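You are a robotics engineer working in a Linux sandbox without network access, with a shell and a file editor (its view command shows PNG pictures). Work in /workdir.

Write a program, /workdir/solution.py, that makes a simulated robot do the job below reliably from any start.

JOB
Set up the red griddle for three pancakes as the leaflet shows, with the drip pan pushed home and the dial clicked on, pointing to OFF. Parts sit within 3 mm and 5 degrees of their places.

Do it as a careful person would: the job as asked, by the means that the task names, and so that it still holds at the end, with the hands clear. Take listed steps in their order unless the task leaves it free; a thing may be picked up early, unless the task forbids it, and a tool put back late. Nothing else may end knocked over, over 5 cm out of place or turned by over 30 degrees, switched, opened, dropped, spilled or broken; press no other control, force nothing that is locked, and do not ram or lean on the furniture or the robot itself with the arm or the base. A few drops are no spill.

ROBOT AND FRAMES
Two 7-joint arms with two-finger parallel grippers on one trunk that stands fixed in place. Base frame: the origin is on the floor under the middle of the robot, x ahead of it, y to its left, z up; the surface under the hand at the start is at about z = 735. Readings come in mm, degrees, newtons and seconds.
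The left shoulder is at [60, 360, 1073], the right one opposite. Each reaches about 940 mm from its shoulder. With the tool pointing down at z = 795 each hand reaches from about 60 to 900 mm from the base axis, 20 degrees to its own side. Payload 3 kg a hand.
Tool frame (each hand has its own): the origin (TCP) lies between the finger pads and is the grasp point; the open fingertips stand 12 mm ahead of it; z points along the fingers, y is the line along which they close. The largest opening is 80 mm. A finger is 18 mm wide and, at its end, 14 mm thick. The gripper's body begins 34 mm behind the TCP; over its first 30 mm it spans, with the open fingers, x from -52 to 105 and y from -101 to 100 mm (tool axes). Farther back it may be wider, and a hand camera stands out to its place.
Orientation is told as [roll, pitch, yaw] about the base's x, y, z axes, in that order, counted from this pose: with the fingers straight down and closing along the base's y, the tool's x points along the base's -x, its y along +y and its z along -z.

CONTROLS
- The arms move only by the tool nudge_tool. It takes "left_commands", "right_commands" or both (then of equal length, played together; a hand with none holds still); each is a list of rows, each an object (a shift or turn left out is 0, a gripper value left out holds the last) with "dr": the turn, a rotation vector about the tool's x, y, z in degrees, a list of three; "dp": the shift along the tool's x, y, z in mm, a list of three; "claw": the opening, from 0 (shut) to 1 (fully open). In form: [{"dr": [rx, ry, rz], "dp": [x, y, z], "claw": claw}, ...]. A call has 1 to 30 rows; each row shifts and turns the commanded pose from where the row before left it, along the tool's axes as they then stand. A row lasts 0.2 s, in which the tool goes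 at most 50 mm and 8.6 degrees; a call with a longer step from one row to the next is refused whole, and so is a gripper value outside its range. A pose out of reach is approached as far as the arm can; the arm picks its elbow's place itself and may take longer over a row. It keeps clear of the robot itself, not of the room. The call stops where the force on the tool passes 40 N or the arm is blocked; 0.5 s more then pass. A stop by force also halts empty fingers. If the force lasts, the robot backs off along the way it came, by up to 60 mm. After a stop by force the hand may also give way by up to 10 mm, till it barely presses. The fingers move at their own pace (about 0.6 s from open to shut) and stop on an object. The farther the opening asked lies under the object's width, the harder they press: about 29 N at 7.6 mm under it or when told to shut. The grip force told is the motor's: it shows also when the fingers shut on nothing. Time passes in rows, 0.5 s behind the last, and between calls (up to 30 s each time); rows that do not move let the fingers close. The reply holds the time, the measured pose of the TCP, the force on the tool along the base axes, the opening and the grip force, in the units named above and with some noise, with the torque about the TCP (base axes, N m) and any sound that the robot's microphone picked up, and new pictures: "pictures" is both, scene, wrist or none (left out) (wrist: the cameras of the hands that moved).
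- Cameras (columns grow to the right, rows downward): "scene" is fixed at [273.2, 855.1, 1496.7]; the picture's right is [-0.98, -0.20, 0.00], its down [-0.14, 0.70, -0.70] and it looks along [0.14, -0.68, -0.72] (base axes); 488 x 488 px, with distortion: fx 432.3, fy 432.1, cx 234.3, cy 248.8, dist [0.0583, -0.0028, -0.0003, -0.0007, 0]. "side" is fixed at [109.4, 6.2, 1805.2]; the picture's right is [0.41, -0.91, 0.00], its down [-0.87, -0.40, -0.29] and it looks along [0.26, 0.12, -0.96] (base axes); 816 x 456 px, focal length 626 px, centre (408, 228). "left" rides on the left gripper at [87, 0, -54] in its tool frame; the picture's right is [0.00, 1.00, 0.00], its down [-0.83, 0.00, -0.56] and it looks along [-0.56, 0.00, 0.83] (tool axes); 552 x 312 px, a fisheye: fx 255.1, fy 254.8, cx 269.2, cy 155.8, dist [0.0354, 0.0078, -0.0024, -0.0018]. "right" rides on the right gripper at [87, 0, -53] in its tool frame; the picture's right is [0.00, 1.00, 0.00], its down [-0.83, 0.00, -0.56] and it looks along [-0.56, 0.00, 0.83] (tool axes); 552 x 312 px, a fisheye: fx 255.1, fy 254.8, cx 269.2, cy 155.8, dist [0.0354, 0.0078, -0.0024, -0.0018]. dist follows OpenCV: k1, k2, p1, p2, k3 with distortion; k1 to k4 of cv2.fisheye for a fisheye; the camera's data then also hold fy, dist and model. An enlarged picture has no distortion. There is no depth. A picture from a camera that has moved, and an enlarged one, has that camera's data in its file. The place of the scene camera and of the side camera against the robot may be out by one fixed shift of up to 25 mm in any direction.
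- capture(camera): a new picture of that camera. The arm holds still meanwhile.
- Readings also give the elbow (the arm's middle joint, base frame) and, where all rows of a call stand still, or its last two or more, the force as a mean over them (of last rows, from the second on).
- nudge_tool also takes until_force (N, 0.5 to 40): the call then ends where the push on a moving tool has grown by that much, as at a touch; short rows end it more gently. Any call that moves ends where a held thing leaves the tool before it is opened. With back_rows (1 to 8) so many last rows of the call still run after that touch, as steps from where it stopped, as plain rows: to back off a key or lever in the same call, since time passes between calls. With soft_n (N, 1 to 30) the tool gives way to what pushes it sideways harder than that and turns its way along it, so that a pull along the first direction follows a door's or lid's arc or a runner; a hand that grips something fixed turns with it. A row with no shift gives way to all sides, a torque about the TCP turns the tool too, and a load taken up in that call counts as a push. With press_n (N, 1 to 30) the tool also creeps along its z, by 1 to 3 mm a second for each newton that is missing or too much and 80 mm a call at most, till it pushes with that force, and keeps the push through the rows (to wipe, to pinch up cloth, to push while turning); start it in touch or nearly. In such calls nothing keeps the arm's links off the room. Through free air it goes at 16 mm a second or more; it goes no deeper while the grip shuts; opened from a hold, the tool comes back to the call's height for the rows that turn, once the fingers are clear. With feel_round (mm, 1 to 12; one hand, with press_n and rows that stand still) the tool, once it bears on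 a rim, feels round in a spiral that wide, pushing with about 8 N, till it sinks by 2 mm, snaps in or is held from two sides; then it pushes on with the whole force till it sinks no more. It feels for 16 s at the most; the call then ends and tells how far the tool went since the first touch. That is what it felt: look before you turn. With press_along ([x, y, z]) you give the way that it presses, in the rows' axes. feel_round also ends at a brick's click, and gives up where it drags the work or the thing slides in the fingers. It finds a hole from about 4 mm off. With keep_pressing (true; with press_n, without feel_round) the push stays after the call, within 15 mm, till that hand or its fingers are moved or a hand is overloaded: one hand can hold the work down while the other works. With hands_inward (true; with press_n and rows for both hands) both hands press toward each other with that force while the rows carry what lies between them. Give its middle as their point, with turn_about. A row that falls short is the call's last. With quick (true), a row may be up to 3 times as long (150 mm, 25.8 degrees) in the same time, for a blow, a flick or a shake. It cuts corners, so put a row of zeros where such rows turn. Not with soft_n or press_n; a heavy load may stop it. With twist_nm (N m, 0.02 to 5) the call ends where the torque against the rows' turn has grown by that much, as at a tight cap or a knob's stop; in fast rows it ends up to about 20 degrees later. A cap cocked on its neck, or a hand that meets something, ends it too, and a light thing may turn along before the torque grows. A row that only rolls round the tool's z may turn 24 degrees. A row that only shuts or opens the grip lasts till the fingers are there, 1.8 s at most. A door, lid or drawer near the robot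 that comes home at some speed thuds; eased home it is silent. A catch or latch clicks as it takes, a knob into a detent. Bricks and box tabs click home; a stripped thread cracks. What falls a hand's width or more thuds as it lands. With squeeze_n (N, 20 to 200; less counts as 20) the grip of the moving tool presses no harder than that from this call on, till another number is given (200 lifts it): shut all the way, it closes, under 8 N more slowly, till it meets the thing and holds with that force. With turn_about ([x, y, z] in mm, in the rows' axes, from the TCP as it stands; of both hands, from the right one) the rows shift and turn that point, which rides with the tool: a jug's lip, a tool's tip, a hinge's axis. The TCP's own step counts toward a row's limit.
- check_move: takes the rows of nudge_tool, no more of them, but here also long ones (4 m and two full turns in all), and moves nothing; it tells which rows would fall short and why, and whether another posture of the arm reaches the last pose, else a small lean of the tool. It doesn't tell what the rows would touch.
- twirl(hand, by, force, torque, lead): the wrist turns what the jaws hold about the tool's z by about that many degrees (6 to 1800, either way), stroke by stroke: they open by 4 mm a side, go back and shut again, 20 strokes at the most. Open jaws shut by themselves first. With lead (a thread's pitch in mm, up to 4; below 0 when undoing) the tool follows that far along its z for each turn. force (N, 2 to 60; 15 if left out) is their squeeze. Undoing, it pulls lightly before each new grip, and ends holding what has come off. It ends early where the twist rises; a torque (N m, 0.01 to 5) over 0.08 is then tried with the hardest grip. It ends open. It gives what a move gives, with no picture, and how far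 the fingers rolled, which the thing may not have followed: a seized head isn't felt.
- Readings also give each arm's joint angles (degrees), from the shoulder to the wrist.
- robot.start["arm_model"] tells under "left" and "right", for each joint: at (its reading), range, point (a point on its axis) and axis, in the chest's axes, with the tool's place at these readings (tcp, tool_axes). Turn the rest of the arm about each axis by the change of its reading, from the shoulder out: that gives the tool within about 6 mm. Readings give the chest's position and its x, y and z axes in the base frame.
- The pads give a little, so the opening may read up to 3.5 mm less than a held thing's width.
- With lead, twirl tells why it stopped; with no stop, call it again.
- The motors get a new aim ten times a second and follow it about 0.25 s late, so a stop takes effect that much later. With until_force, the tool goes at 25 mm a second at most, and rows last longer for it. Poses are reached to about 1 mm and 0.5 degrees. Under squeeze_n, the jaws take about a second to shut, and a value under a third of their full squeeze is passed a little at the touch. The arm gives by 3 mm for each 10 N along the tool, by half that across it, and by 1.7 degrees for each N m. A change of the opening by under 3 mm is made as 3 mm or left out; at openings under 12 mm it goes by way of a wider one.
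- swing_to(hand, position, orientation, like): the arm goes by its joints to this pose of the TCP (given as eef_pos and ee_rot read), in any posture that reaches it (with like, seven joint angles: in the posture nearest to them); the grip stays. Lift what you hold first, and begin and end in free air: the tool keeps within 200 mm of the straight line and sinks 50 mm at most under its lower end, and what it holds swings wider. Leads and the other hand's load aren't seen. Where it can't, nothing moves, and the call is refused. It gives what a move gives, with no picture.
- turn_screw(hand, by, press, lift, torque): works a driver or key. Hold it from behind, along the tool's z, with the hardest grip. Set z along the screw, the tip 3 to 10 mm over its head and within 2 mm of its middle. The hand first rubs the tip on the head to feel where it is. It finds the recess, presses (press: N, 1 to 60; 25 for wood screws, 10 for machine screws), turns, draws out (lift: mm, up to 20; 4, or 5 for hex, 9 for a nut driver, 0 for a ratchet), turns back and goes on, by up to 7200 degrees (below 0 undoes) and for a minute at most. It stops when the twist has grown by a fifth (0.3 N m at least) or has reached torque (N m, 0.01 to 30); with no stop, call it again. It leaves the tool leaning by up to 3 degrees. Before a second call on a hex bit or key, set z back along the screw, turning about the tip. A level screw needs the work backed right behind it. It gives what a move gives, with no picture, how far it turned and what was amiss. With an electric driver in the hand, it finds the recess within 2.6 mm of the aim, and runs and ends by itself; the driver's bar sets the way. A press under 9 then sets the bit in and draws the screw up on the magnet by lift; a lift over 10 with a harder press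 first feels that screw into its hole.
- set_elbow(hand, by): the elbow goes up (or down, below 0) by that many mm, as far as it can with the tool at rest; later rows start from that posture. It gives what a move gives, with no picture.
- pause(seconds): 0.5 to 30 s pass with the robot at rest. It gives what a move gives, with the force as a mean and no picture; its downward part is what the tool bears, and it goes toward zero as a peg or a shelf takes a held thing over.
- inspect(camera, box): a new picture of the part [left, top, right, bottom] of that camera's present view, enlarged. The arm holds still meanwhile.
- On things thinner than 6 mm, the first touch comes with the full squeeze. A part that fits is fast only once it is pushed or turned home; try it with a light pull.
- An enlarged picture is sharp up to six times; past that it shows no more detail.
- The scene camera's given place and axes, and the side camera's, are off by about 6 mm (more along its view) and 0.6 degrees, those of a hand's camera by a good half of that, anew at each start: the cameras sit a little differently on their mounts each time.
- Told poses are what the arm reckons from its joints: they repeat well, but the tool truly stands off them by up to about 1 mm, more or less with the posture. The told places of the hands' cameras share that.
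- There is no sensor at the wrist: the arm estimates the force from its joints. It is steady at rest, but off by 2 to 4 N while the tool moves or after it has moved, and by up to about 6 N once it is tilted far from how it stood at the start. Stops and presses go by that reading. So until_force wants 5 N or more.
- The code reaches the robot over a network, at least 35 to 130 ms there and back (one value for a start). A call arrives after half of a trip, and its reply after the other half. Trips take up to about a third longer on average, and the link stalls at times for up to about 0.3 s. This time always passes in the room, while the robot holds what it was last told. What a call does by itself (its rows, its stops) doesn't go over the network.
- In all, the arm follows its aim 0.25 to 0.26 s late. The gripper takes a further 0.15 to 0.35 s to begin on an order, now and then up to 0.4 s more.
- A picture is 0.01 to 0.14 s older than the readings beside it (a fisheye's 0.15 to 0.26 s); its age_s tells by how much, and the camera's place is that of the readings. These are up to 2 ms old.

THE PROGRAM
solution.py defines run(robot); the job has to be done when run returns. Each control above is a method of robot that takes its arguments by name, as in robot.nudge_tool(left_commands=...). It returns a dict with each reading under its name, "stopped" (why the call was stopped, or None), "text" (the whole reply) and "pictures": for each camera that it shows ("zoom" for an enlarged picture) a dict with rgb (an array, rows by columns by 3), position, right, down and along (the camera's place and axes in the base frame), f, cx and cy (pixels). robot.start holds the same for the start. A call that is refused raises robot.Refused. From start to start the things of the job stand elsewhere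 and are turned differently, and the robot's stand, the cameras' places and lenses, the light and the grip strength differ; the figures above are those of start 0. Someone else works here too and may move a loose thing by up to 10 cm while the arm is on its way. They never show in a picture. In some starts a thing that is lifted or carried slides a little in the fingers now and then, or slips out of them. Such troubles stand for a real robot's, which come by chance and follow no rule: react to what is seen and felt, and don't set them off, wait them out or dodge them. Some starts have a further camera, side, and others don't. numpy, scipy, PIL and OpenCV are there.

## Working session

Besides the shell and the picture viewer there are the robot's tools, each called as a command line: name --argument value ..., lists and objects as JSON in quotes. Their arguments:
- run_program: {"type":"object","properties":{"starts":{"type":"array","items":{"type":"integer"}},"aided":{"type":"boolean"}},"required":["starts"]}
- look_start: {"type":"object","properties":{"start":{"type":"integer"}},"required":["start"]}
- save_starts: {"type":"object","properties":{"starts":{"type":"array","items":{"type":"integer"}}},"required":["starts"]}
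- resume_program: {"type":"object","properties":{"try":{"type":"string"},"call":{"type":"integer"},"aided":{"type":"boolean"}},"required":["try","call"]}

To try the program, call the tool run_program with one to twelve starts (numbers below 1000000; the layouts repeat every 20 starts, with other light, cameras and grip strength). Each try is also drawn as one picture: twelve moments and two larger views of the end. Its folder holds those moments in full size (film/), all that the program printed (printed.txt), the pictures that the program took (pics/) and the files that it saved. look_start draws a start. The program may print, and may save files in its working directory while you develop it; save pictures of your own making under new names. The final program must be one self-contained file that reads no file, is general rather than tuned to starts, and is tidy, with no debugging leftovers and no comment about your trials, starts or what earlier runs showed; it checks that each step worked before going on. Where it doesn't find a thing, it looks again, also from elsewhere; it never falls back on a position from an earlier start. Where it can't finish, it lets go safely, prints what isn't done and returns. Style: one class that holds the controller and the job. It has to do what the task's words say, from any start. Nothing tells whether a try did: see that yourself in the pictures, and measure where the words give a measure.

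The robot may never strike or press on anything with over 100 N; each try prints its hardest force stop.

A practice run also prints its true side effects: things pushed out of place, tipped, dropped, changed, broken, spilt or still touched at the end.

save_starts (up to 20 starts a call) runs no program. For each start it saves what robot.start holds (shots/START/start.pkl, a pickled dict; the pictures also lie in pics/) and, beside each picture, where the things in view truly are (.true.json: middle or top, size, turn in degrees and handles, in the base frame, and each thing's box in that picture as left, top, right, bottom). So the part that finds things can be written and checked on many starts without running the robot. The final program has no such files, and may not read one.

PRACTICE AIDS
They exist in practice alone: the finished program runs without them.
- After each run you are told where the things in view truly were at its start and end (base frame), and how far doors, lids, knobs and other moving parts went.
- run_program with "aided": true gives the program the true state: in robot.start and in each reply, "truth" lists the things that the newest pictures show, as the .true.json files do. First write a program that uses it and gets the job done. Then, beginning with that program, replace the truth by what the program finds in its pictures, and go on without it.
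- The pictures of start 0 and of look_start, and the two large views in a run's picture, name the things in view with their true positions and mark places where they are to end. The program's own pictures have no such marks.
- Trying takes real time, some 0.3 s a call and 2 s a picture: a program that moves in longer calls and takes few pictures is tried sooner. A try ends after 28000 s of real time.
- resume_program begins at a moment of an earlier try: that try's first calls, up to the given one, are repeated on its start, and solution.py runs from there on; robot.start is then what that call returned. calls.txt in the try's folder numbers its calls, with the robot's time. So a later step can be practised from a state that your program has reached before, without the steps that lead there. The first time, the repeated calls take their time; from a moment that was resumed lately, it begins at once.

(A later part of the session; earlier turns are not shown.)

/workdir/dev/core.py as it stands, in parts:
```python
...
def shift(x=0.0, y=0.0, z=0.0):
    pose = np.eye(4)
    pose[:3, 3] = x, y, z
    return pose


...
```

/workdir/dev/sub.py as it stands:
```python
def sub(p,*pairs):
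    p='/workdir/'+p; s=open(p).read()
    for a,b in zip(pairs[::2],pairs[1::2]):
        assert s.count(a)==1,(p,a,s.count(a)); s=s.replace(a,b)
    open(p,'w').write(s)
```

```bash
cd /workdir && cat src/20_arm.py src/30_camera.py
```

```text
class GriddleJob:
    def __init__(self, robot):
        self.robot = robot
        self.reading = dict(robot.start)
        self.stopped = None
        self.heard = ""
        self.rng = np.random.default_rng(0)
        self.griddle = None
        self.things = []
        self.ghosts = []
        self.barred = []
        self.vain_searches = 0
        self.working = HANDS[0]
        self.bracing = None
        self.held = {hand: None for hand in HANDS}
        self.mount = {hand: inverse(self.tool(hand)) @ self.told_camera(robot.start["pictures"][hand]) for hand in HANDS}
        self.mount_error = {hand: np.eye(4) for hand in HANDS}
        self.shoulder = {hand: np.add(robot.start["chest position"], robot.start["arm_model"][hand]["point"][0])
                         for hand in HANDS}

    # ------------------------------------------------------------------ arms

    def call(self, control, **arguments):
        reply = getattr(self.robot, control)(**arguments)
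        self.reading.update(reply)
        self.heard += " ".join(row for row in reply["text"].splitlines() if row.startswith("heard"))
        return reply

    def tool(self, hand):
        pose = shift(*self.reading[hand + "_eef_pos"])
        pose[:3, :3] = Rotation.from_euler("xyz", self.reading[hand + "_ee_rot"], degrees=True).as_matrix()
        return pose @ DOWN

    def width(self, hand):
        return self.reading[hand + "_grip_width"]

    def bearing(self, hand, pose):
        offset = pose[:3, 3] - self.shoulder[hand]
        return np.degrees(np.arctan2(offset[1], offset[0]))

    def wrist_yaw(self, hand, pose):
        """The tool's yaw, counted through the range of the last joint rather than across its gap."""
        middle = self.bearing(hand, pose) - 45 * SIDE[hand]
        return middle + wrap(heading(pose @ DOWN) - middle)

    def strain(self, hand, pose):
        """0 for a pose that the arm takes with its elbow up and room to spare, 1 or more at its limits."""
        flange = pose[:3, 3] - 207 * pose[:3, 2] - self.shoulder[hand]
        across = flange - (flange @ pose[:3, 2]) * pose[:3, 2]
        wrist = flange - 88 * across / length(across)
        twist = abs(self.wrist_yaw(hand, pose) - self.bearing(hand, pose) + 45 * SIDE[hand])
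        return max(0.0, (length(wrist) - 640) / 70, (340 - length(wrist[:2])) / 110, (twist - 125) / 35)

    def path(self, hand, start, goal, step, sweep=8.0):
        """Poses along a straight line, with lean and yaw changing evenly, at most step mm and sweep degrees apart."""
        yaws = [self.wrist_yaw(hand, pose) for pose in (start, goal)]
        leans = [rotvec(pose @ DOWN @ turn(z=-yaw)) for pose, yaw in zip((start, goal), yaws)]
        way = goal[:3, 3] - start[:3, 3]
        count = int(max(length(way) / step, (abs(yaws[1] - yaws[0]) + length(leans[1] - leans[0])) / sweep)) + 1
        return [shift(*(start[:3, 3] + t * way)) @ turn(*(leans[0] + t * (leans[1] - leans[0])))
                @ turn(z=yaws[0] + t * (yaws[1] - yaws[0])) @ DOWN for t in np.arange(1, count + 1) / count]

    def trace(self, hand, stops, step, sweep=8.0):
        return stops[:1] + [pose for a, b in zip(stops, stops[1:]) for pose in self.path(hand, a, b, step, sweep)]

    def rows(self, hand, stops, step, sweep=8.0):
        poses = self.trace(hand, stops, step, sweep)
        steps = [inverse(a) @ b for a, b in zip(poses, poses[1:])]
        return [{"dp": s[:3, 3].tolist(), "dr": rotvec(s).tolist()} for s in steps]

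    def crossing(self, hand, start, goal, level):
        """The stops of a way at a level from over one pose to over another, bent away from the shoulder if need be."""
        poses = self.trace(hand, [raised(start, level), raised(goal, level)], 30)
        spokes = np.array([pose[:2, 3] - self.shoulder[hand][:2] for pose in poses])
        radii = length(spokes)
        nearest = radii.argmin()
        lack = min(radii[0], radii[-1], 450) - radii[nearest]
        bend = [shift(*spokes[nearest] * lack / radii[nearest]) @ poses[nearest]] if lack > 10 else []
        return [poses[0], *bend, poses[-1]]

    def nudge(self, hand, rows, **options):
        for first in range(0, len(rows), 30):
            self.stopped = self.call("nudge_tool", **{hand + "_commands": rows[first:first + 30]}, **options)["stopped"]
            if self.stopped:
                break
        if part := self.held[hand]:
            part.pose = self.tool(hand) @ part.in_hand
            part.lost |= "left the tool" in (self.stopped or "")

    def miss(self, hand, goal):
        return length((self.tool(hand) - goal)[:3, 3]), angle_between(self.tool(hand), goal)

    def reached(self, hand, goal):
        distance, angle = self.miss(hand, goal)
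        return not self.stopped and distance < 8 and angle < 3

    def move(self, hand, *goals, step=45.0, rest=0, **options):
        """Goes through the goals on straight lines, and rests for so many rows."""
        self.nudge(hand, self.rows(hand, [self.tool(hand), *goals], step) + [{} for _ in range(rest)], **options)

    def set_opening(self, hand, opening):
        self.nudge(hand, [{"claw": opening / OPENING}, {}, {}])

    def can_follow(self, hand, *legs):
        """Whether the arm, from its present posture, could cross to each list of poses in turn and go through it."""
        stops = [self.tool(hand)]
        for leg in legs:
            stops += self.crossing(hand, stops[-1], leg[0], leg[0][2, 3]) + leg[1:]
        try:
            return "every row is in reach" in self.robot.check_move(**{hand + "_commands": self.rows(hand, stops, 600, 70)})["text"]
        except self.robot.Refused:
            return False

    def swing(self, hand, pose):
        """Takes the empty hand high over a pose, with the arm in a posture like the one that it began in.
        It sweeps wide, so it is done only from high up."""
        self.move(hand, raised(self.tool(hand), TABLE + 330))
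        if self.tool(hand)[2, 3] < TABLE + 260:
            return False
        pose = raised(pose, TABLE + 330) @ DOWN
        try:
            self.call("swing_to", hand=hand, position=pose[:3, 3].tolist(), like=self.robot.start[hand + "_joint angles"],
                      orientation=Rotation.from_matrix(pose[:3, :3]).as_euler("xyz", degrees=True).tolist())
        except self.robot.Refused:
            return False
        return True

    def twisted(self, hand):
        return abs(self.reading[hand + "_joint angles"][2]) > 70

    def park(self, hand):
        """Takes the empty hand up and out of the other's way."""
        home = shift(540, 700 * SIDE[hand], TABLE + 330) @ DOWN
        if self.miss(hand, home)[0] > 20:
            self.move(hand, *self.crossing(hand, self.tool(hand), home, TABLE + 300))
        if self.miss(hand, home)[0] > 20 or self.twisted(hand):
            self.swing(hand, home)

    def use(self, hand):
        self.working = hand
        self.park(other(hand))

    # ------------------------------------------------------------------ pictures

    @staticmethod
    def told_camera(picture):
        pose = shift(*picture["position"])
        pose[:3, :3] = Rotation.from_matrix(np.c_[picture["right"], picture["down"], picture["along"]]).as_matrix()
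        return pose

    def camera(self, view):
        return view.told @ self.mount_error[view.hand]

    def project(self, view, points):
        """Pixels of base-frame points, and the mm that one pixel spans at each."""
        local = carry(inverse(self.camera(view)), points)
        scale = np.maximum(local[..., 2], 1.0) / view.f
        return local[..., :2] / scale[..., None] + view.centre, scale

    def picture(self, hand, target=None, size=None):
        """An enlarged picture, about size mm wide, of a point; without one, of all that fits."""
        lens = self.robot.start["pictures"][hand]
        rows, columns = lens["rgb"].shape[:2]
        half, centre = rows // 2 - 1, np.array([lens["cx"], lens["cy"]])
        if target is not None:
            local = carry(inverse(self.tool(hand) @ self.mount[hand]), target)
            off_axis = np.arctan2(length(local[:2]), local[2])
            centre = centre + lens["f"] * off_axis * local[:2] / max(length(local[:2]), 1e-6)
            half = int(np.clip(lens["f"] * np.arctan(size / 2 / length(local)), columns / 12, half))
        u, v = np.clip(centre, half, [columns - 1 - half, rows - 1 - half]).astype(int).tolist()
        zoom = self.call("inspect", camera=hand, box=[u - half, v - half, u + half, v + half])["pictures"]["zoom"]
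        return SimpleNamespace(hand=hand, tool=self.tool(hand), width=self.width(hand), told=self.told_camera(zoom),
                               f=zoom["f"], centre=np.array([zoom["cx"], zoom["cy"]]), rgb=zoom["rgb"], cache={})

    def viewpoint(self, hand, target, distance, yaw, slant):
        """The tool pose from which the camera sees the target along its axis, slant off the vertical."""
        mount = self.mount[hand]
        pitch = np.degrees(np.arccos(mount[2, 2])) - slant
        pose = turn(z=yaw) @ turn(y=pitch) @ DOWN
        return shift(*(target - carry(pose @ mount, (0, 0, distance)))) @ pose

    @staticmethod
    def slopes(view, blur):
        """The colour gradients of a picture at one blur, and the size of those that are only grain."""
        if blur not in view.cache:
            image = cv2.GaussianBlur(np.sqrt(view.rgb.astype(np.float32) / 255), (0, 0), blur)
            dx, dy = (cv2.Sobel(image, cv2.CV_32F, k, 1 - k, scale=blur / 8) for k in (1, 0))
            grain = np.percentile(np.sqrt((dx[::4, ::4] ** 2 + dy[::4, ::4] ** 2).sum(2)), 30)
            view.cache[blur] = dx, dy, 2 * float(grain) + 0.002
        return view.cache[blur]

    def directions(self, view, spread):
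        """Per pixel, the doubled angle of the edges within spread pixels, as a vector whose length is their certainty."""
        if ("directions", spread) not in view.cache:
            dx, dy, grain = self.slopes(view, 1.0)
            xx, yy, xy = (dx * dx).sum(2), (dy * dy).sum(2), (dx * dy).sum(2)
            field = np.dstack([xx - yy, 2 * xy, xx + yy]) / np.sqrt(xx + yy + grain ** 2)[..., None]
            field = cv2.GaussianBlur(field, (0, 0), spread)
            view.cache["directions", spread] = field[..., :2] / (field[..., 2:] + grain)
        return view.cache["directions", spread]

    @staticmethod
    def sample(image, pixels):
        flat = pixels.reshape(-1, 2).astype(np.float32)
        padded = np.resize(flat, (len(flat) // 1024 + 1, 1024, 2))
        values = cv2.remap(image, padded, None, cv2.INTER_LINEAR, borderMode=cv2.BORDER_REPLICATE)
        return values.reshape(-1, *image.shape[2:])[:len(flat)].reshape(*pixels.shape[:-1], *image.shape[2:])

    def in_sight(self, view, points, others=()):
        """Which points are in the picture and hidden neither by the fingers nor by other things."""
        pixels, _ = self.project(view, points)
        seen = ((pixels > 4) & (pixels < len(view.rgb) - 5)).all(1)
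        eye = self.camera(view)[:3, 3]
        solids = [(view.tool, gripper(view.width)[5:] + [[-1], [1]], ())]
        for pose, boxes, tubes in solids + [(item.pose, SHAPES[item.kind].boxes, SHAPES[item.kind].tubes) for item in others]:
            back = inverse(pose)
            seen[seen] = ~crosses(carry(back, points[seen]), carry(back, eye), boxes, tubes)
        return seen

    @staticmethod
    def outline(kind, eye):
        """The rows of a shape's edges that an eye in its frame can see."""
        model = SHAPES[kind]
        rows = [model.edges]
        for radius, low, high, darker in model.outlines:
            if length(eye[:2]) > 1.3 * radius:
                for s in (-1, 1):
                    angle = np.arctan2(eye[1], eye[0]) + s * np.arccos(radius / length(eye[:2]))
                    out = np.array([np.cos(angle), np.sin(angle), 0])
                    rows.append(line(radius * out + low * UP, radius * out + high * UP, darker * out, step=(high - low) / 9))
        rows = np.vstack(rows + [side for solid in model.blocks for side in silhouette(*solid, eye)])
        rows = rows[((eye - rows[:, :3]) * rows[:, 10:]).sum(1) >= 0]
        return rows[~crosses(rows[:, :3], eye, model.boxes, model.tubes)]

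    def edges(self, view, kind, pose, others=()):
        rows = self.outline(kind, carry(inverse(pose), self.camera(view)[:3, 3]))
        return rows[self.in_sight(view, carry(pose, rows[:, :3]), others)]

    def normals(self, view, points, tangents):
        pixels, scale = self.project(view, points)
        along = self.project(view, points + 0.1 * tangents)[0] - pixels
        along /= length(along)[..., None] + 1e-12
        return pixels, np.stack([-along[..., 1], along[..., 0]], -1), scale

    # ------------------------------------------------------------------ fitting

    def match(self, view, rows, pose, reach):
        """For each row of edges, the nearby edge in the picture: its pixel, the normal and its strength (0 to 1)."""
        points = carry(pose, rows[:, :3])
        pixels, normal, scale = self.normals(view, points, rows[:, 3:6] @ pose[:3, :3].T)
        darker = self.project(view, points + 0.1 * rows[:, 6:9] @ pose[:3, :3].T)[0] - pixels
        sign = np.where(length(rows[:, 6:9]) > 0, -np.sign((darker * normal).sum(1)), 0)[:, None]
        span = max(2.0, reach / np.median(scale))
        blur = 1.0 if span < 12 else 2.0
        dx, dy, grain = self.slopes(view, blur)
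        offsets = np.linspace(-span, span, int(np.clip(4 * span / blur, 12, 80)) // 2 * 2 + 1)
        across = pixels[:, None] + offsets[:, None] * normal[:, None]
        tangent = np.c_[normal[:, 1], -normal[:, 0]]
        spots = across + np.array([-2.0, 0, 2.0])[:, None, None, None] * blur * tangent[:, None]
        gx, gy = self.sample(dx, spots).mean(0), self.sample(dy, spots).mean(0)
        over = gx * normal[:, None, :1] + gy * normal[:, None, 1:]
        aslant = gx * tangent[:, None, :1] + gy * tangent[:, None, 1:]
        response = np.maximum(length(over) - 1.5 * length(aslant), 0) * (sign * over.sum(2) >= 0)
        valley = np.gradient(over.mean(2), offsets, axis=1) * 3 * blur
        response = np.where(rows[:, 9:10] > 0, np.maximum(valley, 0), response)
        left, mid, right = response[:, :-2], response[:, 1:-1], response[:, 2:]
        merit = np.sqrt(mid) * ((mid > left) & (mid >= right)) * np.exp(-0.7 * (offsets[1:-1] / span) ** 2)
        index = np.arange(len(rows)), merit.argmax(1)
        fraction = 0.5 * (left - right)[index] / np.minimum((left - 2 * mid + right)[index], -1e-9)
        found = offsets[1:-1][index[1]] + np.clip(fraction, -1, 1) * (offsets[1] - offsets[0])
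        strength = (merit[index] > 0) * mid[index] ** 2 / (mid[index] ** 2 + grain ** 2)
        return pixels + found[:, None] * normal, normal, strength

    def fit(self, kind, pose, views, reach=3.0, doubt=(5, 5, 5, 5, 5, 5), others=(), calibrate=False):
        """Moves a shape onto its edges in the views. doubt says how far the first pose may be off along and about
        the base axes. With calibrate, the camera's mount is fitted too. Returns the pose and the share of edges found."""
        hand = views[0].hand
        stiffness = 1 / np.square([*doubt, 3, 3, 3, 0.4, 0.4, 0.4])
        total = np.zeros(12)
        free = 12 if calibrate else 6
        share = 0.0
        for reach in np.geomspace(reach, 0.7, 5):
            matches = [(view, rows, *self.match(view, rows, pose, reach))
                       for view, rows in ((view, self.edges(view, kind, pose, others)) for view in views) if len(rows) > 5]
            if not matches:
                return pose, 0.0
            for _ in range(4):
                pivot = carry(pose, SHAPES[kind].pivot)
                jacobians, errors, weights, hits = [], [], [], []
                for view, rows, goal, normal, strength in matches:
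                    camera = self.camera(view)
                    points = carry(pose, rows[:, :3])
                    local = carry(inverse(camera), points)
                    pixels, scale = self.project(view, points)
                    error = ((pixels - goal) * normal).sum(1) * scale
                    pull = np.c_[normal, -(normal * local[:, :2]).sum(1) / local[:, 2]]
                    in_base = pull @ camera[:3, :3].T
                    jacobians.append(np.c_[in_base, np.radians(np.cross(points - pivot, in_base)),
                                           -pull, -np.radians(np.cross(local, pull))])
                    noise = np.hypot(scale, 0.25)
                    errors.append(error)
                    weights.append(strength / noise ** 2 / (1 + (error / np.maximum(0.3 * reach, 0.6 * noise)) ** 2) ** 2 / 4)
                    hits.append(strength * (abs(error) < 0.4 + noise))
                jacobian, error, weight = np.vstack(jacobians)[:, :free], np.concatenate(errors), np.concatenate(weights)
                step = -np.linalg.solve(jacobian.T * weight @ jacobian + np.diag(stiffness[:free]),
                                        jacobian.T @ (weight * error) + (stiffness * total)[:free])
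                total[:free] += step
                pose = displaced(pose, step, pivot)
                if calibrate:
                    self.mount_error[hand] = self.mount_error[hand] @ shift(*step[6:9]) @ turn(*step[9:])
                share = float(np.concatenate(hits).mean())
        return pose, share

    def agreement(self, view, rows, poses, blur):
        """For each pose and row, how well the picture's edges within about blur mm run along the row (-1 to 1)."""
        turns = poses[:, :3, :3].transpose(0, 2, 1)
        pixels, normal, scale = self.normals(view, rows[:, :3] @ turns + poses[:, None, :3, 3], rows[:, 3:6] @ turns)
        spread = float(2.0 ** np.clip(np.round(np.log2(blur / np.median(scale))), 0, 4))
        field = self.sample(self.directions(view, spread), pixels)
        return field[..., 0] * (normal[..., 0] ** 2 - normal[..., 1] ** 2) + field[..., 1] * 2 * normal[..., 0] * normal[..., 1]

    def search(self, kind, pose, views, doubt, others=(), rounds=6, count=160):
        """Tries poses at random round the given one, ever closer to the best. Returns that and its agreement."""
        doubt = np.array(doubt, float)
        pivot = carry(pose, SHAPES[kind].pivot)
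        seen = [(view, rows[::len(rows) // 70 + 1]) for view, rows in
                ((view, self.edges(view, kind, pose, others)) for view in views) if len(rows) > 10]
        if not seen:
            return pose, 0.0
        mean, cover = np.zeros(6), np.diag(doubt ** 2)
        for blur in np.geomspace(max(doubt[0] / 2, 1.0), 0.8, rounds):
            steps = self.rng.multivariate_normal(mean, cover, count, method="cholesky")
            steps[0] = mean
            poses = np.tile(pose, (count, 1, 1))
            turns = Rotation.from_rotvec(steps[:, 3:], degrees=True).as_matrix()
            poses[:, :3, :3] = turns @ pose[:3, :3]
            poses[:, :3, 3] = turns @ (pose[:3, 3] - pivot) + pivot + steps[:, :3]
            scores = np.hstack([self.agreement(view, rows, poses, blur) for view, rows in seen]).mean(1)
            best = np.argsort(0.004 * ((steps / doubt) ** 2).sum(1) - scores)[:count // 10]
            mean, cover = steps[best].mean(0), 1.2 * np.cov(steps[best].T) + 0.15 * cover
        return poses[best[0]], float(scores[best[0]])

    def brightness(self, views, part):
        """How bright a part's dark points are, as a share of the light parts of the pictures that show it from its top
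        or its bottom; 0 if none is in sight."""
        points, shares = carry(part.pose, SHAPES[part.kind].dark), []
        for view in views:
            pixels = self.project(view, points[self.in_sight(view, points, [part])])[0]
            eye = carry(inverse(part.pose), self.camera(view)[:3, 3]) - SHAPES[part.kind].centre
            if len(pixels) and abs(eye[2]) > 0.4 * length(eye):
                shares += list(self.sample(view.rgb, pixels).max(1) / np.percentile(view.rgb[::8, ::8].max(2), 85))
        return np.median(shares) if shares else 0.0

    def shade(self, views, points):
        return sum(self.sample(view.rgb, self.project(view, points)[0]).mean(-1) for view in views)

    def pointing(self, pose, views):
        """The pose of the dial turned to the way that the dark strip on its top is seen to run."""
        radii, across = np.arange(0, 8.1, 0.5), np.linspace(-3, 3, 41)
        strip = np.stack(np.meshgrid(across, radii, [18.6]), -1)[:, :, 0]
        turns = [pose @ turn(z=angle) for angle in range(0, 360, 3)]
        pose = turns[self.shade(views, np.array([carry(turned, strip[8:, 20]) for turned in turns])).mean(1).argmin()]
        for _ in range(2):
            shade = self.shade(views, carry(pose, strip))
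            dark = np.maximum((shade.min(1) + np.percentile(shade, 75))[:, None] / 2 - shade, 1e-3)
            pose = pose @ turn(z=-np.degrees(np.arctan(theilslopes(dark @ across / dark.sum(1), radii)[0])))
        return pose

    def recognise(self, kind, guess, views, doubt, others=(), count=160):
        """Searches and fits a shape near a pose. Its merit is about 1 where the thing is there, and under SURE if not."""
        model = SHAPES[kind]
        pose, share = self.fit(kind, self.search(kind, guess, views, doubt, others, count=count)[0], views, 2.0, doubt, others)
        if not model.yaw_step:
            pose = pose @ turn(z=-heading(inverse(guess) @ pose))
        part = thing(kind, self.pointing(pose, views) if kind == "dial" else pose)
        sunk = TABLE - surface(part)[:, 2].min()
        pale = self.brightness(views, part) if len(model.dark) else 0.0
        return part.pose if lean(pose) < UPSET else pose, share / model.typical - 0.05 * max(0.0, sunk - 3) - 2 * max(0.0, pale - 0.7)

    def recognise_resting(self, kind, guess, views, doubt, others=(), count=160):
        """As recognise, for a part that is more likely to stand level than to lean a little."""
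        pose, merit = self.recognise(kind, guess, views, doubt, others, count)
        level = [self.recognise(kind, levelled(start), views, (1.5, 1.5, 1, 0.2, 0.2, 1), others)
                 for start in (pose, guess) if lean(start) < 7 and merit > 0.4]
        return max([(pose, merit)] + level, key=lambda found: found[1] + 0.1 * (lean(found[0]) < 1))
```

```bash
cd /workdir && cat src/40_find.py src/45_survey.py
```

```text
    # ------------------------------------------------------------------ finding things

    def plan_view(self, view, low, high, z, step):
        """The picture laid on a level plane: the plane's points, their colours and which of them the view sees."""
        points = np.stack(np.meshgrid(np.arange(low[0], high[0], step), np.arange(low[1], high[1], step), [z]), -1)[:, :, 0]
        seen = self.in_sight(view, points.reshape(-1, 3)).reshape(points.shape[:2])
        return points, self.sample(view.rgb, self.project(view, points)[0]).astype(float), seen

    def spot_griddle(self, view):
        """A first pose of the griddle, from the shape of its red top; None if that isn't in the picture."""
        points, colour, seen = self.plan_view(view, (200, -400), (950, 750), TABLE + 46, 3.0)
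        red = seen & (colour[..., 0] > 1.7 * colour[..., 1]) & (colour[..., 0] > 50) & (colour[..., 2] > 0.72 * colour[..., 1])
        count, labels, stats, _ = cv2.connectedComponentsWithStats(cv2.morphologyEx(red.astype(np.uint8), cv2.MORPH_CLOSE, np.ones((3, 3))))
        if count < 2 or stats[1:, cv2.CC_STAT_AREA].max() < 600:
            return None
        middle = points[labels == 1 + stats[1:, cv2.CC_STAT_AREA].argmax()].mean(0)
        poses = np.array([shift(middle[0], middle[1], TABLE) @ turn(z=yaw) @ shift(x, y)
                          for yaw in range(-138, -41, SHAPES["griddle"].yaw_step)
                          for x in range(-60, 61, 6) for y in range(0, 85, 6)])
        scores = self.agreement(view, SHAPES["griddle"].edges[::4], poses, 3.0).mean(1)
        tries = [self.fit("griddle", self.search("griddle", poses[i], [view], (4, 4, 2, 0.1, 0.1, 2))[0], [view], doubt=LEVEL)
                 for i in np.argsort(-scores)[:4]]
        pose, share = max(tries, key=lambda found: found[1])
        return pose if share > 0.3 else None

    def spot_leaflet(self, views):
        """Notes the leaflet that stands behind the griddle, so that the hands keep clear of it."""
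        poses = np.array([self.griddle.pose @ shift(x, y) @ turn(z=yaw)
                          for x in range(-250, 251, 10) for y in range(100, 280, 6) for yaw in range(-21, 22, 3)])
        rows = SHAPES["leaflet"].edges[::2]
        points = rows[:, :3] @ poses[:, :3, :3].transpose(0, 2, 1) + poses[:, None, :3, 3]
        scores = np.zeros(len(poses))
        for view in views:
            inside = (abs(self.project(view, points)[0] - len(view.rgb) / 2) < len(view.rgb) / 2 - 4).all(-1)
            if inside.any():
                scores += (self.agreement(view, rows, poses, 4.0) * inside).sum(1)
        pose, share = self.fit("leaflet", poses[scores.argmax()], views, 6.0, LEVEL)
        if share > 0.35:
            self.things.append(thing("leaflet", pose))

    def solve_mount(self, hand, views, guess):
        """Finds how the hand's camera really sits, from views of the griddle from several sides. Returns the
        griddle's pose, or None if the views don't agree on it."""
        corners = carry(RECESS, [(x, y, 0) for x in (-130, 130) for y in (-100, 50)])
        loose, sightings = (7, 7, 6, 0.6, 0.6, 1.5), []
        self.mount_error[hand] = np.eye(4)
        for view in views:
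            pose, share = max((self.fit("griddle", self.search("griddle", guess, [view], loose, count=300)[0], [view], doubt=loose)
                               for _ in range(3)), key=lambda found: found[1])
            if share > 0.6:
                sightings.append((view, carry(inverse(view.told) @ pose, corners)))
        if len(sightings) < 3:
            return None

        def unpack(x):
            return shift(*x[:3]) @ turn(*x[3:6]), shift(*x[6:8], TABLE - guess[2, 3]) @ guess @ turn(z=x[8])

        def errors(x):
            mount_error, pose = unpack(x)
            gaps = [carry(view.told @ mount_error, local) - carry(pose, corners) for view, local in sightings]
            return np.r_[np.ravel(gaps) / 0.6, x[:3] / 3, x[3:6] / 0.4]

        self.mount_error[hand], pose = unpack(least_squares(errors, np.zeros(9), loss="soft_l1").x)
        pose, share = self.fit("griddle", pose, [view for view, _ in sightings], 2.0, LEVEL, calibrate=True)
        return pose if share > 0.6 else None

    def edge_map(self, views, low, high):
        """For each point of a grid by height, x and y, the quadratic form that tells how well an edge in a given
        direction through it agrees with the views. It is padded all round."""
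        z, x, y = np.meshgrid(TABLE + np.arange(0, 156, LAYER), *(np.arange(low[k], high[k], CELL) for k in (0, 1)), indexing="ij")
        grid = np.stack([x, y, z], -1)
        total, count = np.zeros((len(PAIRS), *x.shape), np.float32), np.zeros(x.shape, np.float32)
        for view in views:
            seen = self.in_sight(view, grid[5].reshape(-1, 3)).reshape(x.shape[1:])
            if seen.sum() < 100:
                continue
            rows, columns = (slice(index.min(), index.max() + 2) for index in np.nonzero(seen))
            pixels, scale = self.project(view, grid[:, rows, columns])
            inside = seen[rows, columns] & ((pixels > 3) & (pixels < len(view.rgb) - 4)).all(-1)
            field = inside * (self.sample(self.directions(view, float(np.clip(np.round(2 / np.median(scale)), 2, 8))), pixels) @ (1, -1j))
            spots = pixels @ (1, 1j)
            ways = [np.gradient(spots, step, axis=axis) for axis, step in ((1, CELL), (2, CELL), (0, LAYER))]
            field /= (abs(ways[0]) ** 2 + abs(ways[1]) ** 2) / 2
            for layer, (i, k) in zip(total, PAIRS):
                layer[:, rows, columns] -= (field * ways[i] * ways[k]).real * (1 + (i != k))
            count[:, rows, columns] += inside
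        return np.pad(total / (count + 0.5), ((0, 0), (0, 0), (PAD, PAD), (PAD, PAD)))

    @staticmethod
    def score_map(edge_map, rows, rest):
        """How well the edges of a shape at the pose rest agree with an edge map, for each shift over its grid."""
        score = np.zeros(np.subtract(edge_map.shape[2:], 2 * PAD), np.float32)
        cells = np.round(carry(rest, rows[:, :3]) / (CELL, CELL, LAYER)).astype(int) + (PAD, PAD, 0)
        tangents = rows[:, 3:6] @ rest[:3, :3].T
        for (x, y, z), weights in zip(cells, tangents[:, PAIRS].prod(2)):
            for k in np.flatnonzero(abs(weights) > 0.08):
                window = edge_map[k, np.clip(z, 0, edge_map.shape[1] - 1), x:x + score.shape[0], y:y + score.shape[1]]
                cv2.scaleAdd(window, weights[k], score, score)
        return score / np.sqrt((tangents[:, :2] ** 2).sum())

    def proposals(self, kind, edge_map, low, tilts, floors, count):
        """The parts of a kind, tilted in one of some ways and at one of some heights, that best match an edge map."""
        model, peaks = SHAPES[kind], []
        for tilt in tilts:
            rows = self.outline(kind, carry(inverse(tilt), 350 * UP)) if model.mark is None or lean(tilt) > 1 else model.mark
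            rows = rows[np.linspace(0, len(rows) - 1, 64).astype(int)]
            yaws = range(0, 360, model.yaw_step or (15 if 1 < lean(tilt) < 179 else 360))
            for rest in [shift(z=floor) @ turn(z=yaw) @ standing(kind, tilt) for yaw in yaws for floor in floors]:
                score = self.score_map(edge_map, rows, rest)
                for _ in range(min(count, 3 + 100 // len(yaws))):
                    x, y = np.unravel_index(score.argmax(), score.shape)
                    peaks.append((score[x, y], thing(kind, shift(low[0] + x * CELL, low[1] + y * CELL, TABLE) @ rest)))
                    score[max(0, x - 7):x + 8, max(0, y - 7):y + 8] = -np.inf
        chosen = []
        for _, part in sorted(peaks, key=lambda peak: -peak[0]):
            if not any(alike(part, earlier) for earlier in chosen) and self.fits_in(part):
                chosen.append(part)
                if len(chosen) == count:
                    break
        return chosen

    def best_views(self, views, part, count=4):
        """The views that show most of a thing, from nearest above it."""
        shown = [self.in_sight(view, surface(part)[::9], [self.griddle]).mean() for view in views]
        merit = [share / length(self.camera(view)[:3, 3] - centre(part)) for share, view in zip(shown, views)]
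        return [views[i] for i in np.argsort(merit)[::-1][:count] if shown[i] > 0.4]

    def sightings(self, views, parts):
        """Proposed parts fitted to the views, each with its merit. It takes more to count in an odd pose, on top of
        something, or where one was sought in vain before."""
        found = []
        for part in parts:
            if best := self.best_views(views, part):
                tilt = 4 if part.kind == "plate" else 6 if lean(part.pose) < 1 else 9
                part.pose, merit = self.recognise_resting(part.kind, part.pose, best, (3, 3, 3, tilt, tilt, 4), [self.griddle])
                odd = np.interp(lean(part.pose), (0, UPSET, 120, 160), (0, 1, 1, 3)) + (not on_table(part))
                ghosts = sum(ghost.kind == part.kind and alike(part, ghost) for ghost in self.ghosts)
                found.append((merit - 0.1 * odd - 0.25 * ghosts, part))
        return found

    def detect(self, views, low, high, fallen=False):
        """Adds the missing parts that the views show between two corners of the table; with fallen, also in odd poses."""
        edge_map, found = self.edge_map(views, low, high), []
        floors = (1, 7, 48) if fallen else (1, 7)
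        for kind in filter(self.missing, KIT):
            upright = self.sightings(views, self.proposals(kind, edge_map, low, [np.eye(4)], floors, 2 * self.missing(kind) + 4))
            found += upright
            if fallen and sum(merit > 1.1 and self.fits_in(part) for merit, part in upright) < self.missing(kind):
                found += self.sightings(views, self.proposals(kind, edge_map, low, SHAPES[kind].tilts, floors, 16))
        for merit, part in sorted(found, key=lambda sighting: -sighting[0]):
            if merit > SURE and self.missing(part.kind) and self.fits_in(part):
                self.things.append(part)

    def missing(self, kind):
        return KIT[kind] - sum(item.kind == kind for item in self.things)

    def fits_in(self, part):
        """Whether a sighting rests on something, and lies in nothing that is known to be there."""
        model, middle = SHAPES[part.kind], centre(part)[None]
        for item in self.things:
            solid = SHAPES[item.kind].boxes if item.kind in ("griddle", "plate") else SHAPES[item.kind].bounds
            nests = item.place is not None and item.kind in ("ring", "collar") and item.kind != part.kind
            if not nests and (gap(item.pose, solid, middle) < 1 or gap(part.pose, model.bounds, centre(item)[None]) < 1):
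                return False
        x, y, _ = abs(carry(inverse(self.griddle.pose), middle[0]))
        return on_table(part) or (x < 155 and y < 88 and gap(part.pose, model.bounds, np.vstack(self.clouds())) < 8)


    # ------------------------------------------------------------------ looking round

    def glance(self, hand, pose, target=None, size=None):
        if not self.travel(hand, pose, OPENING) and self.swing(hand, pose):
            self.travel(hand, pose, OPENING)
        return self.picture(hand, target, size)

    def look_at(self, hand, part, margin=0.0):
        return self.picture(hand, centre(part), 1.2 * SHAPES[part.kind].size + margin)

    def views_round(self, hand, target, distance, size, count):
        """Pictures of a point from easy poses that differ as much as they can."""
        self.use(hand)
        clouds = self.clouds()
        poses = [self.viewpoint(hand, target, distance, yaw, slant) for yaw in range(-105, 106, 15) for slant in (10, 25, 40)]
        ease = np.array([-200 * self.strain(hand, pose) + 20 * self.clearance(hand, pose, clouds) for pose in poses])
        chosen = [poses[np.argmax(ease - [abs(heading(pose @ DOWN)) / 10 for pose in poses])]]
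        while len(chosen) < count:
            apart = [min(angle_between(pose, earlier) for earlier in chosen) for pose in poses]
            chosen.append(poses[np.argmax(ease + np.minimum(apart, 70))])
        chosen.sort(key=lambda pose: self.wrist_yaw(hand, pose))
        return [self.glance(hand, pose, target, size) for pose in chosen]

    def sweep(self, hand, across, rows, yaw=0.0):
        """Pictures from above of a grid on the hand's side of the griddle."""
        self.use(hand)
        spots = [(-SIDE[hand] * x, y) for index, x in enumerate(across) for y in rows[::(-1) ** index]]
        poses = [self.viewpoint(hand, carry(self.griddle.pose, (x, y, 46)), 350, yaw, 14 if y > 0 else 4) for x, y in spots]
        return [self.glance(hand, pose) for pose in poses if self.strain(hand, pose) < 1.2]

    def find_griddle(self):
        for hand, x, y in (("left", 540, 150), ("left", 480, 400), ("right", 540, -100), ("left", 620, 250), ("right", 500, -350)):
            self.use(hand)
            pose = self.spot_griddle(self.glance(hand, self.viewpoint(hand, np.array([x, y, TABLE + 46]), 420, 0, 10)))
            if pose is not None:
                return pose
        raise RuntimeError("the griddle was not found")

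    def tune(self, hand):
        """Finds how a hand's camera sits and where exactly the griddle stands."""
        for distance in (320, 360, 300):
            pose = self.solve_mount(hand, self.views_round(hand, carry(self.griddle.pose, 46 * UP), distance, 350, 4), self.griddle.pose)
            self.griddle.pose = self.find_griddle() if pose is None else pose
            if pose is not None:
                return
        raise RuntimeError(f"the {hand} camera could not be tuned")

    def survey(self):
        """Finds the griddle, tunes both hand cameras on it, and finds what lies round it."""
        self.griddle = thing("griddle", self.find_griddle(), np.eye(4))
        self.things.append(self.griddle)
        views = []
        for hand in HANDS:
            self.tune(hand)
            views += self.sweep(hand, (140, 300, 460), (50, -110))
        self.spot_leaflet(views)
        self.detect(views, self.griddle.pose[:2, 3] - (320, 570), self.griddle.pose[:2, 3] + (220, 570))
        self.search_table()

    def search_table(self):
        """While parts are missing, looks over both halves of the table, each time from other places."""
        for hand in (self.working, other(self.working)):
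            if any(map(self.missing, KIT)):
                views = self.sweep(hand, np.arange(0, 500, 160) + self.rng.uniform(0, 80), (90, -40, -170), self.rng.uniform(-30, 30))
                self.detect(views, self.griddle.pose[:2, 3] - (340, 680), self.griddle.pose[:2, 3] + (260, 680), fallen=True)
        self.vain_searches = self.vain_searches + 1 if any(map(self.missing, KIT)) else 0
        if self.vain_searches > 3:
            raise RuntimeError("no " + " and no ".join(filter(self.missing, KIT)) + " was found")
        if self.vain_searches:
            self.ghosts = []

    def look_for(self, hand, part):
        """Looks from several sides round the spot where a part was thought to be, and then over the whole table."""
        spot, reach = np.append(centre(part)[:2], TABLE + 40), 130 + SHAPES[part.kind].size / 3
        views = self.views_round(hand, spot, max(330, 1.7 * reach), 2.4 * reach, 3)
        if not (part.pushed and self.confirm(part, views, 1.5)):
            self.things = self.besides(part)
            self.detect(views, spot[:2] - reach, spot[:2] + reach, fallen=True)
            if self.missing(part.kind):
                self.search_table()

    def confirm(self, part, views, doubt):
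        """Corrects the pose of a part that rests near where it was thought to be; tells whether it is there."""
        if part.kind == "pan" and self.engaged(part, SLOT):
            return self.confirm_in_slot(part, views)
        for scale in (1, 2.5):
            pose, merit = self.recognise_resting(part.kind, part.pose, views, scale * doubt * np.repeat([1, 1.3], 3),
                                                 self.besides(part), int(160 * scale))
            if merit > (0.8 if scale == 1 else SURE):
                part.pose = pose
                return True
        return False

    def confirm_in_slot(self, pan, views):
        """As confirm, for the pan in its slot, where little of it shows and it sags a little at the handle."""
        guess = self.griddle.pose @ shift(0, -max(self.offset(pan, SLOT)[1], 0), 0.4) @ SLOT @ turn(x=1.2)
        pose, merit = self.recognise("pan", guess, views, (2.5, 2.5, 0.2, 0.3, 0.3, 0.6), self.besides(pan))
        if merit > 0.45:
            pan.pose = pose
        return merit > 0.45

    def measure_held(self, hand, view):
        """Finds how the held part now sits in the fingers: as it was gripped, slid down, or, least likely, in any other
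        way. Tells whether it was seen there. The dial's strip shows at too low an angle to trust a small twist."""
        part, found = self.held[hand], []
        guess, others = view.tool @ part.in_hand, self.besides(part)
        expected = 0.85 * len(self.edges(view, part.kind, guess, others))
        for drop, scale, cost in ((0, 1, 0), (4, 1, 0.1), (8, 1, 0.1), (12, 1, 0.1), (0, 3, 0.3), (0, 6, 0.3)):
            pose, merit = self.recognise(part.kind, shift(z=-drop) @ guess, [view], scale * SHAPES[part.kind].slack, others, 100 + 60 * scale)
            merit *= min(1, len(self.edges(view, part.kind, pose, others)) / max(expected, 1))
            if merit > SURE:
                found.append((merit - cost, pose))
            if merit - cost > 0.95:
                break
        if found:
            pose = max(found, key=lambda option: option[0])[1]
            twist = heading(inverse(guess) @ pose)
            part.pose = pose @ turn(z=-twist) if part.kind == "dial" and abs(twist) < 2.5 else pose
            part.in_hand = inverse(view.tool) @ part.pose
        return bool(found)

    def measure_griddle(self, views):
        """Corrects the pose of the griddle, with all that is on it; tells whether it was seen."""
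        for scale in (1, 3):
            doubt = (2 * scale, 2 * scale, 0.8, 0.1, 0.1, 0.5 * scale)
            pose, merit = self.recognise("griddle", self.griddle.pose, views, doubt, self.besides(self.griddle), 160 * scale)
            if merit > (0.8 if scale == 1 else SURE):
                self.set_griddle(pose)
                return True
        return False

    def set_griddle(self, pose):
        pose = levelled(pose)
        pose[2, 3] = np.clip(pose[2, 3], TABLE - 2, TABLE + 2)
        for item in self.things:
            if item.place is not None:
                item.pose = pose @ item.place

    def play(self, kind, place, views):
        """How far the part of a kind that lies under a place has shifted in its seat, as a pose in the griddle's frame."""
        base = min((item for item in self.things if item.kind == kind and item.place is not None),
                   key=lambda item: length((item.place - place)[:3, 3]))
        pose, merit = self.recognise(kind, base.pose, views, (0.8, 0.8, 0.2, 0.1, 0.1, 0.1), self.besides(base))
        way = (inverse(self.griddle.pose) @ pose @ inverse(base.place) @ place - place)[:2, 3]
        return shift(*np.clip(way, -2.5, 2.5) * (merit > 0.5))

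    def review(self):
        """Looks at the griddle from several sides, and counts as loose again what is no longer in its place on it."""
        for distance in (330, 370):
            views = self.views_round(self.working, carry(self.griddle.pose, (0, -15, 60)), distance, 380, 3)
            if self.measure_griddle(views):
                break
            self.set_griddle(self.find_griddle())
        placed = [item for kind in KIT for item in self.things if item.kind == kind and item.place is not None]
        for index, part in enumerate(placed):
            above = np.reshape([item.pose[:3, 3] for item in placed[index + 1:]], (-1, 3))
            if gap(part.pose, SHAPES[part.kind].bounds, above) > 1:
                place, part.place = part.place, None
                if not self.confirm(part, views, 1.0):
                    self.look_for(self.working, part)
                elif self.is_at(part, place, 1.4):
                    part.pose, part.place = self.griddle.pose @ place, place
```

```bash
cd /workdir && cat src/50_plan.py; cat dev/chk.py dev/build.py dev/sub.py
```

```text
    # ------------------------------------------------------------------ planning

    def besides(self, part):
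        return [item for item in self.things if item is not part]

    def clouds(self, part=None, near=None):
        """The surfaces of all things but one, or of those that a hand at the pose near could meet."""
        clouds = [surface(item) for item in self.besides(part)]
        return [cloud for cloud in clouds if near is None or length(cloud[:, :2] - near[:2, 3]).min() < 260]

    def clearance(self, hand, pose, clouds):
        """The least gap, up to 30 mm, that the hand at a pose and what it holds leave to the things and the boards."""
        part = self.held[hand]
        solids = [(pose, gripper(self.width(hand) if part else OPENING))]
        if part:
            solids.append((pose @ part.in_hand, SHAPES[part.kind].bounds))
        cloud = np.vstack([np.zeros((1, 3)), *clouds])
        return min(min(gap(at, boxes, cloud), lowest(at, boxes).min() - TABLE - BOARD) for at, boxes in solids)

    def travel(self, hand, goal, opening=None):
        """Goes up, across and down to a pose, no higher than it takes to clear everything; tells whether it got there."""
        start, part = self.tool(hand), self.held[hand]
        stops = [start, goal]
        if length((goal - start)[:2, 3]) > 15 or angle_between(start, goal) > 10:
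            clouds, low = self.clouds(part), min(start[2, 3], goal[2, 3], TABLE + 380)
            for level in np.arange(low if part else max(low, TABLE + 200), TABLE + 390, 10):
                stops = self.crossing(hand, start, goal, level) + [goal]
                if all(self.clearance(hand, pose, clouds) >= (14 if part else 25) for pose in self.trace(hand, stops[:-1], 20)):
                    break
        rise, rest = self.rows(hand, [start, stops[0]], 20 if part else 45), self.rows(hand, stops, 30 if part else 45)
        if opening is not None:
            rest[0]["claw"] = opening / OPENING
        self.nudge(hand, rise + rest + [{}, {}])
        return self.reached(hand, goal)

    def awkwardness(self, hand, pose, opening, clouds):
        """The cost of a pose of the hand, from the arm's strain, tight gaps, a turned wrist, reaching into the far corners
        of the table, where other work stands, and having failed there before. NEVER or more if it can't be taken."""
        strain = self.strain(hand, pose)
        if strain > 1.5:
            return NEVER * strain
        boxes = gripper(opening)
        gaps = np.array([gap(pose, boxes, cloud) for cloud in clouds] + [lowest(pose, boxes[:5]).min() - TABLE - BOARD])
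        ends = carry(inverse(self.griddle.pose) @ pose, [(0, -100, -34), (0, 100, -34), (105, 0, -38), (0, 0, -260)])
        overreach = ((abs(ends[:, 0]) + ends[:, 1] - 560) * (ends[:, 2] < 230)).max()
        failures = sum(max(0.0, 1 - angle_between(at, pose) / 35) for who, at in self.barred
                       if who == hand and length((at - pose)[:3, 3]) < 50)
        return (5 * strain ** 2 + 8 * (strain > 1) + (np.maximum(14 - gaps, 0) ** 2).sum() / 50 + NEVER * (gaps.min() < 1)
                + abs(self.wrist_yaw(hand, pose)) / 300 + abs(self.bearing(hand, pose)) / 150 + max(0.0, overreach) / 40 + 15 * failures)

    def holds(self, part, pose):
        """The costs of holding a part at a pose, by hand, grip and spin."""
        model, clouds = SHAPES[part.kind], self.clouds(part, pose)
        return np.array([[[self.awkwardness(hand, pose @ spin @ way.pose, way.opening, clouds) + way.cost / 2
                           for spin in model.spins] for way in model.grips] for hand in HANDS])

    def route(self, kind, place):
        """The poses through which a part goes to a place."""
        return [self.griddle.pose @ shift(*stop) @ place for stop in (*WAYS[kind].route, (0, 0, 0))]

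    def free_spots(self, part, origin, rest=None):
        """Poses in which a part could be set down on the table, a board or where it came from; upright, or tilted as rest."""
        cloud, model = np.vstack(self.clouds(part)), SHAPES[part.kind]
        bases = [self.griddle.pose @ shift(*spot) for spot in SPOTS] + [shift(z=TABLE - origin[2, 3]) @ levelled(origin)]
        yaws = range(0, 360, 45 if model.keyed or rest is not None else 360)
        spots = [base @ turn(z=yaw) @ (np.eye(4) if rest is None else rest) for base in bases for yaw in yaws]
        room = [gap(spot, model.bounds, cloud) for spot in spots]
        return [spot for spot, free in zip(spots, room) if free >= min(20, max(room))]

    def plan(self, part, place):
        """The cheapest hand and grip that take a part to its place, or else to a spot from which it can get there."""
        model, route = SHAPES[part.kind], self.route(part.kind, place)
        if lean(part.pose) > UPSET:
            return self.plan_turn(part)
        pick, put = self.holds(part, part.pose), np.max([self.holds(part, pose) for pose in route], 0)
        put[HANDS.index("left")] += 25 * WAYS[part.kind].braced
        put += 40 * any(item.place is None and gap(route[-1], model.bounds, surface(item)) < 2 for item in self.besides(part))
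        options = [(put, 0.0, None)]
        if (pick.min(2) + put.min(2)).min() > pick.min() + put.min() + 3 and not self.engaged(part, place):
            for spot in self.free_spots(part, part.pose):
                between = self.holds(part, spot)
                options.append((between, (between.min(2) + put.min(2)).min() + 3, spot))
        costs = pick.min(2) + np.array([end.min(2) + extra for end, extra, _ in options])
        option, hand, way = np.unravel_index(costs.argmin(), costs.shape)
        if costs.min() >= NEVER and not self.engaged(part, place):
            return self.plan_turn(part)
        end, _, spot = options[option]
        spun = model.spins[end[hand, way].argmin()]
        return plan_of(costs.min(), part, HANDS[hand], model.grips[way], model.spins[pick[hand, way].argmin()],
                       *((place @ spun, None) if spot is None else (None, spot @ spun)))

    def plan_turn(self, part):
        """The cheapest hand and slanted grip by which a part that has fallen over is set down more upright."""
        model, plans = SHAPES[part.kind], [plan_of(NEVER, part)]
        clouds, floor = self.clouds(part), surface(part)[:, 2].min()
        for way in model.turning:
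            picks = [(spin, part.pose @ spin @ way.pose) for spin in model.symmetries]
            picks = [(spin, pose) for spin, pose in picks
                     if lean(pose @ DOWN) < 65 and abs(pose[2, 1]) < 0.3 and lowest(pose, gripper(way.opening)).min() > floor + 1]
            rest = landing(part.kind, inverse(way.pose), way.opening)
            if not picks or lean(rest) > max(UPSET, lean(part.pose) - 30):
                continue
            spots = self.free_spots(part, shift(*centre(part)), rest)
            for hand in HANDS:
                pick = [self.awkwardness(hand, pose, way.opening, clouds) + (lean(pose @ DOWN) / 45) ** 2 for _, pose in picks]
                if min(pick) < NEVER:
                    put = [self.awkwardness(hand, spot @ way.pose, way.opening, clouds) for spot in spots]
                    plans.append(plan_of(min(pick) + min(put) + (lean(rest) / 25) ** 2 + 4, part, hand, way,
                                         picks[np.argmin(pick)][0], spot=spots[np.argmin(put)]))
        return min(plans, key=lambda plan: plan.cost)

    def can_do(self, plan):
        """Whether the arm can follow a plan, if need be from a fresh posture. Bars the pose at which it can't."""
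        hand, part = plan.hand, plan.part
        ends = [plan.spot] if plan.place is None else self.route(part.kind, plan.place)
        pick, put = ([raised(poses[0] @ plan.grip.pose, TABLE + 200)] + [pose @ plan.grip.pose for pose in poses]
                     for poses in ([part.pose @ plan.spin], ends))
        self.use(hand)
        if not self.twisted(hand) and self.can_follow(hand, pick, put):
            return True
        self.swing(hand, pick[0])
        if self.can_follow(hand, pick, put):
            return True
        self.barred.append((hand, put[-1] if self.can_follow(hand, pick) else pick[-1]))
        return False
"""Final errors from the last logged truth of aided runs."""
import sys; sys.path.insert(0,'/workdir/dev')
from vw import *
from det import NAMES
for f in sorted(glob.glob(f'/workdir/runs/{sys.argv[1]}*/views.pkl')):
    V=pickle.load(open(f,'rb')); T={}
    for v in V[-3:]:
        for n in {t['name'] for t in v.truth}: T[n]=max(T.get(n,[]),[t for t in v.truth if t['name']==n],key=len)
    g=T['red griddle'][0]; G=shift(*g['centre'][:2],TABLE)@turn(z=g['yaw']); o=[]
    for k,n in NAMES.items():
        for t in T.get(n,[]):
            c=carry(inverse(G),t['centre']); e=min((c-carry(p,SHAPES[k].centre) for kk,p in STEPS if kk==k),key=length)
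            o.append(f"{k[:3]} {e[0]:.0f},{e[1]:.0f},{e[2]:.0f}"+(f" y{wrap(t['yaw']-g['yaw']):.0f}" if SHAPES[k].keyed else '')+(f" t{t['tilt']}" if t['tilt']>1 else ''))
    print(f.split('/')[-2],' | '.join(o))
import glob,sys
s=''.join(open(f).read() for f in sorted(glob.glob('/workdir/src/*.py')))
open('/workdir/dev/core.py','w').write(s)
for t in sys.argv[1:]: s+='\n\n'+open(t).read()
open('/workdir/solution.py','w').write(s)
def sub(p,*pairs):
    p='/workdir/'+p; s=open(p).read()
    for a,b in zip(pairs[::2],pairs[1::2]):
        assert s.count(a)==1,(p,a,s.count(a)); s=s.replace(a,b)
    open(p,'w').write(s)
```

```bash
cd /workdir && cat dev/t_x.py; cd dev && python3 -c "
from sub import sub
sub('src/10_shapes.py','shift(-149, 40, 46)','shift(-139, 54, 52)')
" && cd .. && python3 dev/build.py dev/t_log.py && python3 -c "import solution"
```

```text
def experiment(robot):
    j=at_call(robot); j.park('right'); h='left'
    def st(): r=j.reading; return f"{carry(inverse(j.griddle.pose)@j.tool(h),(0,0,12))} w{j.width(h)} F{np.array(r[h+'_contact_force'])}"
    for name,x,y,op in (('A',-149,40,0),('B',-139,54,0),('C',-136,54,0),('D',-139,54,14)):
        for k in range(3):
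            tip=j.griddle.pose@shift(x+k-1,y,46)@turn(y=-45)@turn(z=135)@DOWN@shift(z=-12)
            j.travel(h,shift(z=40)@tip,op); j.move(h,tip,step=4,until_force=6); a=st()
            j.bear_down(h,28,10,keep_pressing=True); b=st(); s1=bool(j.stopped)
            j.nudge('right',[{'dp':[0,0,(-1)**k*-2]} for _ in range(15)]); print(name,k,a,'|',b,s1,'|',st(),bool(j.stopped))
            j.move(h,shift(z=40)@j.tool(h),step=10)
    j.picture(h); print(truth(j,'red griddle'))
```

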